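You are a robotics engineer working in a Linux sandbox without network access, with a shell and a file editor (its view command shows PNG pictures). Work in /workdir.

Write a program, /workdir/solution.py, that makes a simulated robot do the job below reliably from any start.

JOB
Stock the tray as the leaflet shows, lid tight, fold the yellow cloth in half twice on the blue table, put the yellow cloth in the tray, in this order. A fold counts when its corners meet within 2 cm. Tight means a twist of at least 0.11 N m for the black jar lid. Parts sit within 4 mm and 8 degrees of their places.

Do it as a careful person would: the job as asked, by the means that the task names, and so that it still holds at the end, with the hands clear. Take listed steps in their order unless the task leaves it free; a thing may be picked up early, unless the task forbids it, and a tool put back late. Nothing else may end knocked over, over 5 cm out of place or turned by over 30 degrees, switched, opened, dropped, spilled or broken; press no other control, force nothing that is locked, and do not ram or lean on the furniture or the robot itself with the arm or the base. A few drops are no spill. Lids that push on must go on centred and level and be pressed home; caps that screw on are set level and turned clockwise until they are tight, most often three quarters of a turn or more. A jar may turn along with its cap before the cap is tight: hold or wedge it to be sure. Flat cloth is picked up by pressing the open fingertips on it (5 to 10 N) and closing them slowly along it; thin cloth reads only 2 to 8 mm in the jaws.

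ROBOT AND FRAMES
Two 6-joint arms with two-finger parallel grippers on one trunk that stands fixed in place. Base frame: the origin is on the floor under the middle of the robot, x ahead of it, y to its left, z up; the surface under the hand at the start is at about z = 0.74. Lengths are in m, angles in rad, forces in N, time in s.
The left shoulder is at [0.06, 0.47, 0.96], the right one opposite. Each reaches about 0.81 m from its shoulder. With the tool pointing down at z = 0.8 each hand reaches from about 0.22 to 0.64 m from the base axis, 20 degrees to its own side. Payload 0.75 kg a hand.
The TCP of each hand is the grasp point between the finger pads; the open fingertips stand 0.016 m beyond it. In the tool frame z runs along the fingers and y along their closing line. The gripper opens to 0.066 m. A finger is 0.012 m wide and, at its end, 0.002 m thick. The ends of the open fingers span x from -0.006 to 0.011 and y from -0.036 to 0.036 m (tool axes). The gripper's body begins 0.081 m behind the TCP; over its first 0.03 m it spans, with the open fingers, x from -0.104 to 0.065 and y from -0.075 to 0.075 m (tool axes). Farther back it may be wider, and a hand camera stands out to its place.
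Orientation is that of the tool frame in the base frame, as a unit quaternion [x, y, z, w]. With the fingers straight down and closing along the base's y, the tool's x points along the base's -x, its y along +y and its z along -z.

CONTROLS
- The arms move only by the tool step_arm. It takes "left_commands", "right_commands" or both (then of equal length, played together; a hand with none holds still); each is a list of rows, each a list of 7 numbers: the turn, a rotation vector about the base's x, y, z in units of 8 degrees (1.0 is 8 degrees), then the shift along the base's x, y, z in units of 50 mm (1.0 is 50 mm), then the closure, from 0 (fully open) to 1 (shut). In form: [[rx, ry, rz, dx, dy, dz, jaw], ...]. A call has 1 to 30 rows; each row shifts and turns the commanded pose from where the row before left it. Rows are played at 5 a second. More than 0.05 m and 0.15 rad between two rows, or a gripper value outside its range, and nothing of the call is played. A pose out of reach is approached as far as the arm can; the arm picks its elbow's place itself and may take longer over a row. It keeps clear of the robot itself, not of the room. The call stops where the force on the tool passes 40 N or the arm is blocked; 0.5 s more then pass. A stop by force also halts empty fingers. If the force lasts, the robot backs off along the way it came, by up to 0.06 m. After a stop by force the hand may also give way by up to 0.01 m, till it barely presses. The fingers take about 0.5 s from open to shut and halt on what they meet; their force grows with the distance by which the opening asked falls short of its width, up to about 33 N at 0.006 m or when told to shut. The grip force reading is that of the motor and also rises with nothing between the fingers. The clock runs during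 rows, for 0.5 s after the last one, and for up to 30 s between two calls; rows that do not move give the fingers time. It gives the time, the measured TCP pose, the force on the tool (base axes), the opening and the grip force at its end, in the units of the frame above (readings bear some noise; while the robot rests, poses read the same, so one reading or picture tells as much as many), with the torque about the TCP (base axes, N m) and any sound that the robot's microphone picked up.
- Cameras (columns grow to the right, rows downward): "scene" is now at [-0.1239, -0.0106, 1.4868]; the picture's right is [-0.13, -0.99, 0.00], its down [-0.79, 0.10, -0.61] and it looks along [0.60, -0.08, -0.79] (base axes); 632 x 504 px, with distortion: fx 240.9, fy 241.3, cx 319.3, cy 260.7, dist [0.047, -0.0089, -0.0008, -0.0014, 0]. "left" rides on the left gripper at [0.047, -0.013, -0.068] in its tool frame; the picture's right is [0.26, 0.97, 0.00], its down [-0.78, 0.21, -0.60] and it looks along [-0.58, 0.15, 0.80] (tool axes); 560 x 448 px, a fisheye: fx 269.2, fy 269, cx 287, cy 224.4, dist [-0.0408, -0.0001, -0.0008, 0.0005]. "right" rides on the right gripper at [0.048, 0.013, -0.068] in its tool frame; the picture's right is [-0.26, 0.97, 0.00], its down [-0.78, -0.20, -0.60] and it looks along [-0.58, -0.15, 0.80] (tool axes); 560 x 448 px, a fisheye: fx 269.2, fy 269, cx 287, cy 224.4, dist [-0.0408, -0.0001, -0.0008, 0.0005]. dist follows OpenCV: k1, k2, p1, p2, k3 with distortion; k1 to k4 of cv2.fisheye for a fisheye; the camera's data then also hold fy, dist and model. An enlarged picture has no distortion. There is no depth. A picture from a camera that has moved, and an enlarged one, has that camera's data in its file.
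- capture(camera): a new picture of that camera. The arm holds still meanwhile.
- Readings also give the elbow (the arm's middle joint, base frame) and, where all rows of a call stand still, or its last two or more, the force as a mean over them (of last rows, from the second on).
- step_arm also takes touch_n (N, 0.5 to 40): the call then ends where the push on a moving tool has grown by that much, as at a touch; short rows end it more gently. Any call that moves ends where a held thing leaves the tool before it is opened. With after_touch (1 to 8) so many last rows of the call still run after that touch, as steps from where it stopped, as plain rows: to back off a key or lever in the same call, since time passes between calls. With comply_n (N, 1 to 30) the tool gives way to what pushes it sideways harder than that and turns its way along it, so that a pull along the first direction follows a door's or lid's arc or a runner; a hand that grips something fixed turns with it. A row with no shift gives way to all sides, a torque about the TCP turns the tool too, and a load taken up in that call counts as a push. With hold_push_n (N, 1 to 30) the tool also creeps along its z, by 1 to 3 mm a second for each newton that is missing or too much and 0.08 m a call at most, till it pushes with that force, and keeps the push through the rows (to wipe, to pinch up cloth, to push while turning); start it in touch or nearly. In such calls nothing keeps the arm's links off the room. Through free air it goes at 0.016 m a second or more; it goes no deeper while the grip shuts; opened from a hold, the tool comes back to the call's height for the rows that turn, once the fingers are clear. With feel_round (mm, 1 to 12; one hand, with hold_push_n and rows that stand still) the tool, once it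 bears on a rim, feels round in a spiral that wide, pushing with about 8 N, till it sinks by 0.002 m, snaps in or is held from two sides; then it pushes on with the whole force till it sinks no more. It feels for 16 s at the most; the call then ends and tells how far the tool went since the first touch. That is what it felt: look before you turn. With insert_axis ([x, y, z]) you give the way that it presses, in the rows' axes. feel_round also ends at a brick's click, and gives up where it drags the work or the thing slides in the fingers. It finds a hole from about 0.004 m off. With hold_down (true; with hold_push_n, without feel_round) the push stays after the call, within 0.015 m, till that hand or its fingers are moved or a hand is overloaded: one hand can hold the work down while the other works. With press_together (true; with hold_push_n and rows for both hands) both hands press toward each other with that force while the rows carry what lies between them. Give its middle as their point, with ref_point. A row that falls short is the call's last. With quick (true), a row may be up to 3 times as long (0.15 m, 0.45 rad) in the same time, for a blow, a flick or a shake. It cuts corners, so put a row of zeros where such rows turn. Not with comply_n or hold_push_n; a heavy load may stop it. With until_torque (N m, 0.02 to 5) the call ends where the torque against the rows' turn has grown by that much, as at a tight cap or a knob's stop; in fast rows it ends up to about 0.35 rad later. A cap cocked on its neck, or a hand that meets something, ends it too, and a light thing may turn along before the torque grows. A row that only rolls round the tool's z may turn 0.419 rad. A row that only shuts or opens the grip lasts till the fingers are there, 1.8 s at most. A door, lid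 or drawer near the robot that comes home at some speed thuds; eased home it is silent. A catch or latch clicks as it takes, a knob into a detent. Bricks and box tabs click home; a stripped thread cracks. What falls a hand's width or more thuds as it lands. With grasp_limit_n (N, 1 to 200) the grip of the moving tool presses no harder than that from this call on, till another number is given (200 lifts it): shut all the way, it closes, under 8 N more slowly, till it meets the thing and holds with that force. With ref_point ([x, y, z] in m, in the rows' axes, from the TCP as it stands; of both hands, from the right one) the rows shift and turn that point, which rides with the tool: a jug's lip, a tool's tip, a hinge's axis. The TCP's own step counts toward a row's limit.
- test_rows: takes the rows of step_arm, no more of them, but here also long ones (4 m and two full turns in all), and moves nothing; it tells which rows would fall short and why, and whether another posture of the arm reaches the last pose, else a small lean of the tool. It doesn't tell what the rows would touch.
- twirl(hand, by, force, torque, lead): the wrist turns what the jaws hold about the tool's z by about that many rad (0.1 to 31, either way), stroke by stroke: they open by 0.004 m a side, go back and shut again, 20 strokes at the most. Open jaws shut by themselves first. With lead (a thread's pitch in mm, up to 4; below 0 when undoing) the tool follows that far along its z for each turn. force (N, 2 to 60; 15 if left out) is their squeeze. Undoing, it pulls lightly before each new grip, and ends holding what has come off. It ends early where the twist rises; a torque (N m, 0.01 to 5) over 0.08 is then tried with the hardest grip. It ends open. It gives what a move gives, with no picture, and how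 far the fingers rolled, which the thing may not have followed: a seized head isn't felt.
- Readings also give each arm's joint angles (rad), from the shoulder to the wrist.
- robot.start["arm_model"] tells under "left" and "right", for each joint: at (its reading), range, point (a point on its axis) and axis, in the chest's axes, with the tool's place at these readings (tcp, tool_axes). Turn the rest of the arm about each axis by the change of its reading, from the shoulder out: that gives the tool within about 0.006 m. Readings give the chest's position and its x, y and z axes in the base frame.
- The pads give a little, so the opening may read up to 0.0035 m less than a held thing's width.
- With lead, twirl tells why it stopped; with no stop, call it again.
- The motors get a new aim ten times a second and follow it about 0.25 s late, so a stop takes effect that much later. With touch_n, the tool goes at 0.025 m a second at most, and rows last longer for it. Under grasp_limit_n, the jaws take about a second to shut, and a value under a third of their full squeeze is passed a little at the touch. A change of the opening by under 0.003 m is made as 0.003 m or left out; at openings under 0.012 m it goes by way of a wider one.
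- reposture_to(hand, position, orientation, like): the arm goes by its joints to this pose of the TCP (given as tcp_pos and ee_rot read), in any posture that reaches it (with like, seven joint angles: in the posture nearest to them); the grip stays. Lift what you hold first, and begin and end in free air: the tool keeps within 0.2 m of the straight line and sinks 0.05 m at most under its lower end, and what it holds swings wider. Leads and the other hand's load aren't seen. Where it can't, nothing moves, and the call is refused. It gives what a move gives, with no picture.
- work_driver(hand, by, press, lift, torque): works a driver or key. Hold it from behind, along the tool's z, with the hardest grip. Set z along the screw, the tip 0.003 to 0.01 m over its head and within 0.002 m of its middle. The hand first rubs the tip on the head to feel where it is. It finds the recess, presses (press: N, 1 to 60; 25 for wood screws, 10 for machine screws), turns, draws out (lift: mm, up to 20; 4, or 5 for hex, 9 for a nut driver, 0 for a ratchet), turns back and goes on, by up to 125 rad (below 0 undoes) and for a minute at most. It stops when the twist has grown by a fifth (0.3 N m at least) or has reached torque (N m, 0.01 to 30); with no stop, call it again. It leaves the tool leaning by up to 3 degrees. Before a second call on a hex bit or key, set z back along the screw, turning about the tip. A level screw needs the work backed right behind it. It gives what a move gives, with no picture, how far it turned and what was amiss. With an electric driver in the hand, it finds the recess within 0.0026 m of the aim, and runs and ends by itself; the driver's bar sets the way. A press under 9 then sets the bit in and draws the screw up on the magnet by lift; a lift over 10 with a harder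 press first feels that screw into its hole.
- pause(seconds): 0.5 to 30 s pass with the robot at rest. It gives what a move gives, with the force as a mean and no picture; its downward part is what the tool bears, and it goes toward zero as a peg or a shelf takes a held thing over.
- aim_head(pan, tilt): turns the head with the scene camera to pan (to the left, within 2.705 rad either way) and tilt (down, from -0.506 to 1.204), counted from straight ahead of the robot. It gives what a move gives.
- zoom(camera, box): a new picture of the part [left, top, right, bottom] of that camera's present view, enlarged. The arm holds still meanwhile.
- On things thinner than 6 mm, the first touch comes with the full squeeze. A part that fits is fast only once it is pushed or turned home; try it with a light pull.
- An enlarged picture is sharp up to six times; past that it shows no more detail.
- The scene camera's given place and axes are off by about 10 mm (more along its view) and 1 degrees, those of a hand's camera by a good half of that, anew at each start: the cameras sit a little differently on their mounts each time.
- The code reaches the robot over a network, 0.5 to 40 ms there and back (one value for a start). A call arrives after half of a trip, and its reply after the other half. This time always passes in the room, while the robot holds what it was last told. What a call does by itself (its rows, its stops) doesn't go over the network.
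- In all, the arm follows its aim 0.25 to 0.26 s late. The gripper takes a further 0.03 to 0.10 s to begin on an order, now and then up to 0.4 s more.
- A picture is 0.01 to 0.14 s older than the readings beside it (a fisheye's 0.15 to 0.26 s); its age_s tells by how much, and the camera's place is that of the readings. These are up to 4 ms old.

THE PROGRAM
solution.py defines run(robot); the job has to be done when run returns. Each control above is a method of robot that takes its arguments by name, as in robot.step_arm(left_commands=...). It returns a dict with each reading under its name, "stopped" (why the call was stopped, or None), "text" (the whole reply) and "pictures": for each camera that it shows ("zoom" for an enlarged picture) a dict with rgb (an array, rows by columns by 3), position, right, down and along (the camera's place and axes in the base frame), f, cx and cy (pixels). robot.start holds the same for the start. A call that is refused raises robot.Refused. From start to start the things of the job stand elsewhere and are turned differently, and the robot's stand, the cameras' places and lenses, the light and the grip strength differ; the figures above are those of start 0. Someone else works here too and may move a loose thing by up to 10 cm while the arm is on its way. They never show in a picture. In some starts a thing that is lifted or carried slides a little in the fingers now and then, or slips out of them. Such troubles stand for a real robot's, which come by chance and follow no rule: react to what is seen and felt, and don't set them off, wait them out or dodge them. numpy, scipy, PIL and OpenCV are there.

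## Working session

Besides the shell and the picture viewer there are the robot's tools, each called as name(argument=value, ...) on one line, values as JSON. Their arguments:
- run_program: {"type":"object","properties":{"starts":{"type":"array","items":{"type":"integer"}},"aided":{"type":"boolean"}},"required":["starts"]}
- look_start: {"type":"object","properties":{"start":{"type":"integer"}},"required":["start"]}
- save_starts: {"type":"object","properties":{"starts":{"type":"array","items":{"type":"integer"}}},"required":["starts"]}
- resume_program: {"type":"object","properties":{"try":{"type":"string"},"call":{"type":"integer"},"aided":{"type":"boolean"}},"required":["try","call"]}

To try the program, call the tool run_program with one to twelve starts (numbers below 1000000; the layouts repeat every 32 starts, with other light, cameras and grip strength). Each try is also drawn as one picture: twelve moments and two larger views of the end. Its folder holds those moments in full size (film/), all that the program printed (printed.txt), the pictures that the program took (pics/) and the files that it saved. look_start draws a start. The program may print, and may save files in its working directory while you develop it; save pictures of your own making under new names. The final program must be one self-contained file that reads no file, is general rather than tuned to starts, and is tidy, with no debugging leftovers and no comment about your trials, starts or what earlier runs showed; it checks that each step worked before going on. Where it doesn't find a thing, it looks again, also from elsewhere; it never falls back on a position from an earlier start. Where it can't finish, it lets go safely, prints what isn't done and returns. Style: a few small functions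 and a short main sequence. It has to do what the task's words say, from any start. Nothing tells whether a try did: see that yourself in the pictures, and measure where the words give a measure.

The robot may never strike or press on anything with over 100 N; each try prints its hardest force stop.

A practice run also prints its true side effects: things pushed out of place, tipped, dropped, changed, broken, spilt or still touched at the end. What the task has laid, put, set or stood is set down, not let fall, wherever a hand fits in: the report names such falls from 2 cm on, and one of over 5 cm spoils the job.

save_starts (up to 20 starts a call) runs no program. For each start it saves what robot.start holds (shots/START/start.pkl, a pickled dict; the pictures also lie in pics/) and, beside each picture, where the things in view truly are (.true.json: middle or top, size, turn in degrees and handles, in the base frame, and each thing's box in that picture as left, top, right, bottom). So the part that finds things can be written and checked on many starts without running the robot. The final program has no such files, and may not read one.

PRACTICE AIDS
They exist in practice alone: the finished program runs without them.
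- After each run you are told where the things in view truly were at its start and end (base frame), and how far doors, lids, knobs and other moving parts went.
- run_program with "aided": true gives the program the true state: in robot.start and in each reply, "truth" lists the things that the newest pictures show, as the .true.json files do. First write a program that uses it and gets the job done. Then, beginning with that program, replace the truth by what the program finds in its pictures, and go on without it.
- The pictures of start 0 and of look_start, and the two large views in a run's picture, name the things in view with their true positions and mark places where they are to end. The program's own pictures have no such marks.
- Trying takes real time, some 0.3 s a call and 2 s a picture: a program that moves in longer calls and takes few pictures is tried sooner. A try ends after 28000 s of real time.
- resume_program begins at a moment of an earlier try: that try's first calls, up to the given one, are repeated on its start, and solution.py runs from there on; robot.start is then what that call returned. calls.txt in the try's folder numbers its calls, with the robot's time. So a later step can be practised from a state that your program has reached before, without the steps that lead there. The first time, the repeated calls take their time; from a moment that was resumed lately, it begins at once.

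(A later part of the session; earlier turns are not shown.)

```bash
cd /workdir; ls; ls runs | tail -20; wc -l src/*.py dev/*.py exp/*.py
```

```text
build.py
dev
exp
mont.py
pics
runs
shots
solution.py
src
start0
tab.py
014_start3
014_start5
014_start6
014_start8
015_start0
015_start1
015_start18
015_start2
015_start22
015_start3
015_start5
015_start8
016_start0
016_start1
016_start18
016_start2
016_start22
016_start3
016_start5
016_start8
    91 src/10_geometry.py
   138 src/20_view.py
   243 src/30_arm.py
    80 src/40_tray.py
   147 src/50_parts.py
   202 src/60_bench.py
   214 src/70_stock.py
    84 src/80_cloth.py
   257 src/85_handling.py
    25 dev/calib1.py
    25 dev/calib2.py
    47 dev/calib3.py
    14 dev/calib4.py
    31 dev/clothview.py
    35 dev/design.py
    63 dev/edgefit.py
    19 dev/find.py
    13 dev/fric.py
    21 dev/fric2.py
    32 dev/fric3.py
    32 dev/fric4.py
    89 dev/harness.py
   125 dev/lab.py
    13 dev/plan.py
    36 dev/prof.py
    41 dev/prof2.py
    63 dev/replay.py
    11 dev/snaps.py
  1558 dev/sol.py
     8 dev/t.py
    20 dev/tipdata.py
    23 dev/traygeo.py
    18 exp/cal.py
    26 exp/cloth1.py
     9 exp/cloth2.py
    25 exp/stock.py
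     7 exp/survey.py
  3885 total
```

```bash
cd /workdir; cat src/80_cloth.py; cat src/85_handling.py
```

```text
# ---------------------------------------------------------------- seeing the cloth

SIDE, THICK = 0.32, 0.002  # of the square cloth


class Spot:
    """A place on the cloth's rim and the way out of the cloth there; a pointed one has two sides."""

    def __init__(self, at, out, sides=None, doubt=0.0):
        self.at, self.out, self.sides = at, out, sides
        self.doubt = doubt  # under 1.5 for a true corner lying flat

    def beside(self, side, far):
        out = unit(np.cross(side, UP))
        return Spot(self.at + far * side, out * np.sign(out @ self.out), doubt=self.doubt + 1)

    def skew(self, way):
        """By how many degrees the nearer of its sides misses this direction."""
        return 45 if self.sides is None else np.degrees(np.arccos(min((self.sides @ unit(way)).max(), 1)))


class Outline:
    """The cloth's outline on the table in one picture."""

    def __init__(self, bench, view, centre=(0.53, 0.1), radius=0.46, height=THICK):
        grid = plane_grid(np.subtract(centre[:2], radius), np.add(centre[:2], radius), 0.001, TABLE + height)
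        pixels = view.project(grid)
        rgb = sample(view.smooth, pixels)
        yellow = (rgb[..., 0] + rgb[..., 1] - 2 * rgb[..., 2]) / (rgb.sum(-1) + 15) > 0.17
        shown = view.contains(pixels) & bench.on_table(grid, 0.002) & ~bench.tray.covers(grid - (0.012, 0, 0), 0.014)
        rims = cv2.findContours(largest(yellow & shown), cv2.RETR_EXTERNAL, cv2.CHAIN_APPROX_NONE)[0]
        if not rims or len(rims[0]) < 100:
            raise Trouble("the cloth was not found")
        j, i = rims[0][:, 0].T
        self.share, self.centre = cv2.contourArea(rims[0]) / 1e6 / SIDE ** 2, grid[i, j].mean(0)
        free = cv2.erode(np.uint8(shown), np.ones((5, 5)), borderValue=0)[i, j] & ~view.hidden(grid[i, j])
        along = np.cumsum(np.r_[0, length(np.diff(cv2.blur(grid[i, j], (1, 5)), axis=0))])
        even = np.searchsorted(along, np.arange(0, along[-1], 0.001))
        self.points, self.free, self.view = grid[i, j][even], free[even], view

    def tips(self):
        """The outline's pointed places, the most corner-like first."""
        points, tips = self.points, []
        before, after = np.roll(points, 12, 0) - points, np.roll(points, -12, 0) - points
        sharp = (unit(before) * unit(after)).sum(1)
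        peaks = sharp == np.max([np.roll(sharp, k) for k in range(-10, 11)], 0)
        for k in np.flatnonzero(peaks & (sharp > -0.7) & (np.cross(before, after)[:, 2] < 0)):
            arms = [(k + way * np.arange(4, 24)) % len(points) for way in (1, -1)]
            if self.free[np.concatenate(arms)].all():
                middles = np.array([points[arm].mean(0) for arm in arms])
                sides = unit([np.linspace(-1, 1, len(arm)) @ (points[arm] - points[k]) for arm in arms])
                bent = max(np.cross(points[arm] - middle, side)[:, 2].std() for arm, middle, side in zip(arms, middles, sides))
                meet = middles[0] + sides[0] * np.linalg.lstsq(sides.T * [1, -1], middles[1] - middles[0], rcond=None)[0][0]
                blunt, angle = length(points - meet).min(), np.degrees(np.arccos(np.clip(sides[0] @ sides[1], -1, 1)))
                at = meet if blunt < 0.003 else points[k]
                doubt = max(blunt + 2 * bent - 0.003, 0) / 0.002 + abs(angle - 90) / 10 + self.creases(at, sides)
                tips.append(Spot(at, -unit(sides.sum(0)), sides, doubt))
        return sorted(tips, key=lambda tip: tip.doubt)

    def creases(self, at, sides):
        """How strongly shadows of folds or other layers show just inside a tip."""
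        patch = at + plane_grid((0.004, 0.004), (0.036, 0.036), 0.001, 0)[..., :2] @ sides
        shade = np.log(blur(sample(self.view.rgb, self.view.project(patch))[..., :2].sum(-1), 1.5) + 1)
        return np.clip((np.percentile(np.hypot(*np.gradient(shade)), 95) - 0.01) / 0.015, 0, 2.5)

    def nearest(self, spot):
        """The spot as this outline shows it; None if it is not here."""
        if spot.sides is not None:
            return next((tip for tip in self.tips() if length(tip.at - spot.at) < 0.018), None)
        at = self.points[length(self.points - spot.at).argmin()]
        return Spot(at, spot.out) if length(at - spot.at) < 0.018 else None

    def box(self, desk):
        """Pose and size of the smallest rectangle round the outline, its axes nearest to the table's."""
        angle = cv2.minAreaRect(np.float32(self.points[:, :2]))[2] - bearing(desk[:3, 0])
        turn = frame(turn=turn_of(desk) + np.radians(wrapped(4 * angle) / 4) * UP)
        local = apply(inv(turn), self.points)
        return turn @ frame((local.min(0) + local.max(0)) / 2), np.ptp(local, axis=0)[:2]


def see_cloth(bench):
    return Outline(bench, bench.look(bench.spot(0.2, 0.3), 0.33))


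# ---------------------------------------------------------------- handling the cloth

TIPS = np.array([0.002, 0, 0.016])  # the fingertips in tool axes
PINCHES = {1: (0.04, 0.032), 2: (0.048, 0.04), 4: (0.062, 0.054)}  # by layers: the opening, and how much is on the cloth
BITE = PINCHES[1][1]


def fingertips(arm):
    return apply(arm.pose, TIPS)


def level(point, height=0.0):
    return np.r_[point[:2], TABLE + height]


def reaching(arm, point, turn):
    """Tool pose with this turn and the fingertips at the point, tilted outward as far as the reach needs."""
    axis = unit(np.cross(point - arm.shoulder, UP))
    poses = [frame(point, np.radians(tilt) * axis) @ frame(turn=turn) @ frame(-TIPS) for tilt in range(0, 75, 3)]
    return next((pose for pose in poses if arm.stretch(pose) < REACH - 0.018), poses[-1])


def upright(arm, turn=0.0):
    """The hand's turn when it is set straight down by the shortest way, and then turned by some degrees."""
    pose = arm.pose
    axis = unit(np.cross(pose[:3, 2], -UP)) * np.arccos(min(-pose[2, 2], 1))
    return turn_of(frame(turn=np.radians(turn) * UP) @ frame(turn=axis) @ pose)


def guide(paths, turns, speed=0.2):
    """Take the fingertips of one or both hands through these points."""
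    return together({arm: [reaching(arm, point, turns[arm]) for point in points] for arm, points in paths.items()}, speed)


def pinch_pose(bench, arm, spot, layers=1):
    """Cost and tool pose of the best way to close the fingers over the rim, the outer one on the table."""
    (span, bite), things, best = PINCHES[layers], bench.obstacles(), (np.inf, None)
    rise = THICK * (layers - 1)
    centre = frame(level(spot.at - (bite - span / 2) * spot.out, rise / 2), rise / span * np.cross(UP, spot.out))
    for lean in (0, 10, 20, -10, -20, 28, 36):
        for skew in (0, -12, 12, -24, 24, -36, 36):
            for side in (90, -90) if (abs(lean) + abs(skew)) / 12 < best[0] else ():
                heading = bearing(spot.out) + side + skew
                pose = centre @ tool((0, 0, 0), heading, lean) @ frame(-TIPS)
                roll = abs(wrapped(heading - bearing(spot.at - arm.shoulder))) / 90
                best = min(best, (effort(arm, pose, span, things) + (abs(lean) + abs(skew)) / 12 + roll, pose),
                           key=lambda b: b[0])
    return best


def pinch(bench, arm, spot, layers=1):
    """Pinch the cloth up at a spot, if the hand's camera finds that too; gives where the inner finger was set."""
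    pose = pinch_pose(bench, arm, spot, layers)[1]
    if pose is None:
        return None
    arm.closure = 1 - PINCHES[layers][0] / OPEN
    bench.travel(arm, arm.within_reach(raised(pose, 0.09)))
    seen = Outline(bench, arm.look(), spot.at, 0.1, THICK * layers).nearest(spot)
    trace("spot", arm.side, spot.at, round(spot.doubt, 1), seen and (np.round((seen.at - spot.at) * 1000), round(seen.doubt, 1)))  #DEV
    if seen is None:
        return None
    pose = shifted(pose, (seen.at - spot.at) * [1, 1, 0])
    arm.move(raised(pose, 0.03))
    arm.lower(raised(pose, 0.005))
    arm.press(7)
    inward = -arm.pose[:3, 1] * np.sign(arm.pose[:3, 1] @ spot.out) * arm.width / 2
    inner, closures = fingertips(arm) + inward, np.linspace(arm.closure, 1, 8)[1:]
    inward = inward * [1, 1, 0] * VARIANT["still"]
    arm.closure = 1.0
    arm.press(7, [arm.nudge(inward / 7)[:6] + [float(closure)] for closure in closures] + arm.rest(3))
    trace("closed", np.round((fingertips(arm) - inner) * 1000, 1))  #DEV
    arm.move(shifted(pose, inward + 0.02 * UP), speed=0.1)
    arm.look()  #DEV
    trace("pinch", arm.side, seen.at, round(bearing(spot.out)), np.round(pose[:3, 2], 2), "width", arm.width, "inner", inner, "tips", fingertips(arm), "truth", cloth_truth(arm))  #DEV
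    return inner if holding(arm) else None


def holding(*arms):
    return all(arm.closure == 1 and arm.width > 0.0005 for arm in arms)


def release(*arms):
    for arm in arms:
        arm.closure = 1 - 0.035 / OPEN
    together({arm: [arm.pose] * 3 + [arm.within_reach(raised(arm.pose, up)) for up in (0.04, 0.1)] for arm in arms}, 0.12)


def by_ease(bench, arm, costs):
    """The spots of these (cost, spot) pairs that the hand can reach, the best first."""
    costs = [(cost + pinch_pose(bench, arm, spot)[0] / 4, spot) for cost, spot in costs]
    return [spot for cost, spot in sorted(costs, key=lambda c: c[0]) if cost < np.inf]


def shake_out(bench, outline):
    """Lift the cloth by a tip with the left hand, let it hang, and draw it out on the table, keeping hold."""
    arm, way = bench.left, unit(bench.spot(0.3, 0.4) - bench.spot(0, 0))
    for tip in by_ease(bench, arm, [(tip.doubt, tip) for tip in outline.tips()])[:5]:
        if pinch(bench, arm, tip) is not None:
            start = bench.spot(0.03, aside(bench) + 0.02)
            turn = min((upright(arm, wrapped(bearing(way) + flip - bearing(tip.out))) for flip in (0, 180)),
                       key=lambda turn: sum(arm.strain(reaching(arm, start + far * way, turn)) for far in (0.1, 0.5)))
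            guide({arm: [level((tip.at + outline.centre) / 2, 0.25)]}, {arm: upright(arm)})
            path = [(0.12, 0.48), (0, 0.48), (0.03, 0.44), (0.13, 0.39), (0.31, 0.23), (0.48, 0.04), (0.5, 0.02)]
            guide({arm: [level(start + far * way, z) for far, z in path]}, {arm: turn}, 0.17)
            return


def aside(bench):
    """How much farther from the tray than needed the cloth is worked, to be in the middle between the arms."""
    return max(-0.155 - bench.spot(0, 0)[1], 0)


def partners(bench, outline):
    """Spots for the right hand, the best first, when the left one holds a corner."""
    anchor, costs = level(fingertips(bench.left)), []
    for tip in outline.tips():
        far = length(anchor - tip.at)
        if far > 0.355:  # held by opposite corners, the other two would hang one on the other
            costs += [(tip.doubt + 2, tip.beside(side, 0.09)) for side in tip.sides]
        elif far > 0.2:
            costs.append((1.5 * tip.doubt + abs(far - SIDE + 0.7 * BITE) / 0.05 + tip.skew(anchor - tip.at) / 30, tip))
    trace("partners", [(round(c, 1), round(length(s.at - anchor), 2)) for c, s in costs])  #DEV
    return by_ease(bench, bench.right, [(cost, spot) for cost, spot in costs if cost < 7])


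def free_edge(bench, outline):
    """Two neighbouring corners that lie flat where the left and the right hand can take them, if there are such."""
    tips, edges = [tip for tip in outline.tips() if tip.doubt < 1.5], []
    for left in tips:
        for right in tips:
            chord = left.at - right.at
            if (-0.04 < length(chord) - SIDE < 0.015 and max(left.skew(-chord), right.skew(chord)) < 20 and chord[1] > 0.05
                    and max(pinch_pose(bench, arm, tip)[0] for arm, tip in zip(bench.arms, (left, right))) < np.inf):
                edges.append((left, right))
    return min(edges, key=lambda edge: edge[0].at[0] + edge[1].at[0], default=None)


def lay_out(bench, apart, margin, depth=0.297):
    """Stretch the cloth between the hands, let it hang and draw it over the table's near edge onto the table."""
    chord = fingertips(bench.left) - fingertips(bench.right)
    turns = {arm: upright(arm, wrapped(bearing(bench.desk[:3, 1]) - bearing(chord))) for arm in bench.arms}
    middle = max(margin, aside(bench) + 0.055) + apart / 2
    trace("lay", apart, middle)  #DEV
    guide({arm: [level(fingertips(arm), 0.16)] for arm in bench.arms}, {arm: upright(arm) for arm in bench.arms})
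    way = [(0.1, depth + 0.05), (-0.03, depth + 0.03), (-0.03, depth - 0.05), (0.1, depth - 0.09), (depth - 0.045, 0.09),
           (depth + 0.018, 0.06)]
    for part, speed in ((way[:2], 0.2), (way[2:], 0.12)):
        guide({arm: [bench.spot(x, middle + arm.sign * apart / 2, z) for x, z in part] for arm in bench.arms}, turns, speed)
        snap(bench, "lay")  #DEV
    return turns


def set_down(bench):
    """Lower both hands, as far as there is room for them, and open the right one."""
    things = bench.obstacles()
    together({arm: [next((pose for down in (0.04, 0.03, 0.02, 0.01)
                          if clearance(pose := shifted(arm.pose, (0.01, 0, -down)), 0.04, things) > 0.008), arm.pose)]
              for arm in bench.arms})
    release(bench.right)


def trailing_corners(bench):
    """The two free corners, left and right, if the cloth lies flat and square behind the hands."""
    tips = [tip for tip in see_cloth(bench).tips() if tip.doubt < 1.5]
    hands = [level(fingertips(arm)) for arm in bench.arms]
    back = unit(np.cross(UP, hands[0] - hands[1]))
    corners = []
    for hand in hands:
        near = [tip for tip in tips if length(tip.at - hand - 0.28 * back) < 0.055 and tip.skew(-back) < 12]
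        corners += near[:1]
    trace("trailing", [(t.at, round(t.doubt, 1), round(t.skew(-back))) for t in tips], len(corners))  #DEV
    if len(corners) == 2 and abs(length(corners[0].at - corners[1].at) - SIDE) < 0.012 and holding(*bench.arms):
        return corners
    return None


def fold_back(bench, turns, corners):
    """Bring the held corners onto the free ones and let go there."""
    ends = {arm: level(corner.at - BITE * corner.out, 0.008) for arm, corner in zip(bench.arms, corners)}
    guide({arm: [level(fingertips(arm) + part * (end - fingertips(arm)), z)
                 for part, z in ((0.2, 0.09), (0.47, 0.12), (0.85, 0.05), (1, 0.008))] for arm, end in ends.items()}, turns, 0.1)
    snap(bench, "fold1 held")  #DEV
    release(*bench.arms)


def first_fold(bench):
    """Open the cloth out step by step until the hands have it by one edge, and fold it by that."""
    left, right, lays = *bench.arms, 0
    for _ in range(12):
        bench.park(*[arm for arm in bench.arms if not holding(arm)])
        outline = see_cloth(bench)
        snap(bench, "spread", outline)  #DEV
        edge = free_edge(bench, outline)
        spots = partners(bench, outline) if holding(left) and lays < 3 and not edge else []
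        trace("step", "edge" if edge else len(spots), lays)  #DEV
        if holding(left) and not spots:
            release(left)
            if not edge:
                continue
        if edge:
            lays = 1
            if all(pinch(bench, arm, tip) is not None for arm, tip in zip(bench.arms, edge)):
                turns = lay_out(bench, SIDE - 1.5 * BITE, 0.055)
                near = np.cross(edge[0].at - edge[1].at, outline.centre - edge[1].at)[2] < 0
                if near and (corners := trailing_corners(bench)):
                    return fold_back(bench, turns, corners)
                set_down(bench)
        elif spots:
            lays += 1
            for spot in spots[:3]:
                if (inner := pinch(bench, right, spot)) is not None:
                    corner = spot.doubt < 1.5 and spot.sides is not None
                    lay_out(bench, length((inner - fingertips(left))[:2]), *((0.06, 0.297) if corner else (0.1, 0.25)))
                    set_down(bench)
                    break
        else:
            lays = 0
            shake_out(bench, outline)
    raise Trouble("the cloth could not be spread out")


def second_fold(bench):
    arm = bench.left
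    bench.park()
    outline = see_cloth(bench)
    snap(bench, "fold1", outline)  #DEV
    box, size = outline.box(bench.desk)
    trace("box", box[:3, 3], bearing(box[:3, 0]), size, outline.share)  #DEV
    left, right = (apply(box, (-0.005, way * size[1] / 2, 0)) for way in (1, -1))
    inner = pinch(bench, arm, Spot(left, box[:3, 1]), 2)
    if inner is None:
        raise Trouble("no hold")
    end, turn = right + (left - inner) * [1, 1, 0], {arm: upright(arm)}
    guide({arm: [level(inner + part * (end - inner), z) for part, z in ((0.15, 0.055), (0.5, 0.115), (0.85, 0.06), (1, 0.014))]},
          turn, 0.1)
    snap(bench, "fold2 held")  #DEV
    release(arm)


def stow(bench):
    arm = bench.right
    bench.park()
    outline = see_cloth(bench)
    snap(bench, "fold2", outline)  #DEV
    box, size = outline.box(bench.desk)
    trace("box", box[:3, 3], bearing(box[:3, 0]), size, outline.share)  #DEV
    inner = pinch(bench, arm, Spot(apply(box, (-0.02, -size[1] / 2, 0)), -box[:3, 1]), 4)
    if inner is None:
        raise Trouble("no hold")
    turn = {arm: upright(arm, wrapped(bearing(bench.tray.pose[:3, 0]) - bearing(box[:3, 0])))}
    well = bench.tray.pose @ frame((*Tray.WELL, Tray.FLOOR))
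    guide({arm: [level(inner + 0.04 * box[:3, 1], 0.1), level(inner + 0.04 * box[:3, 1], 0.19), apply(well, (-0.02, 0.07, 0.18))]}, turn, 0.12)
    snap(bench, "hang")  #DEV
    guide({arm: [apply(well, (-0.02, y, z)) for y, z in ((0.07, 0.13), (0.02, 0.08), (-0.035, 0.015))]}, turn, 0.08)
    release(arm)
```

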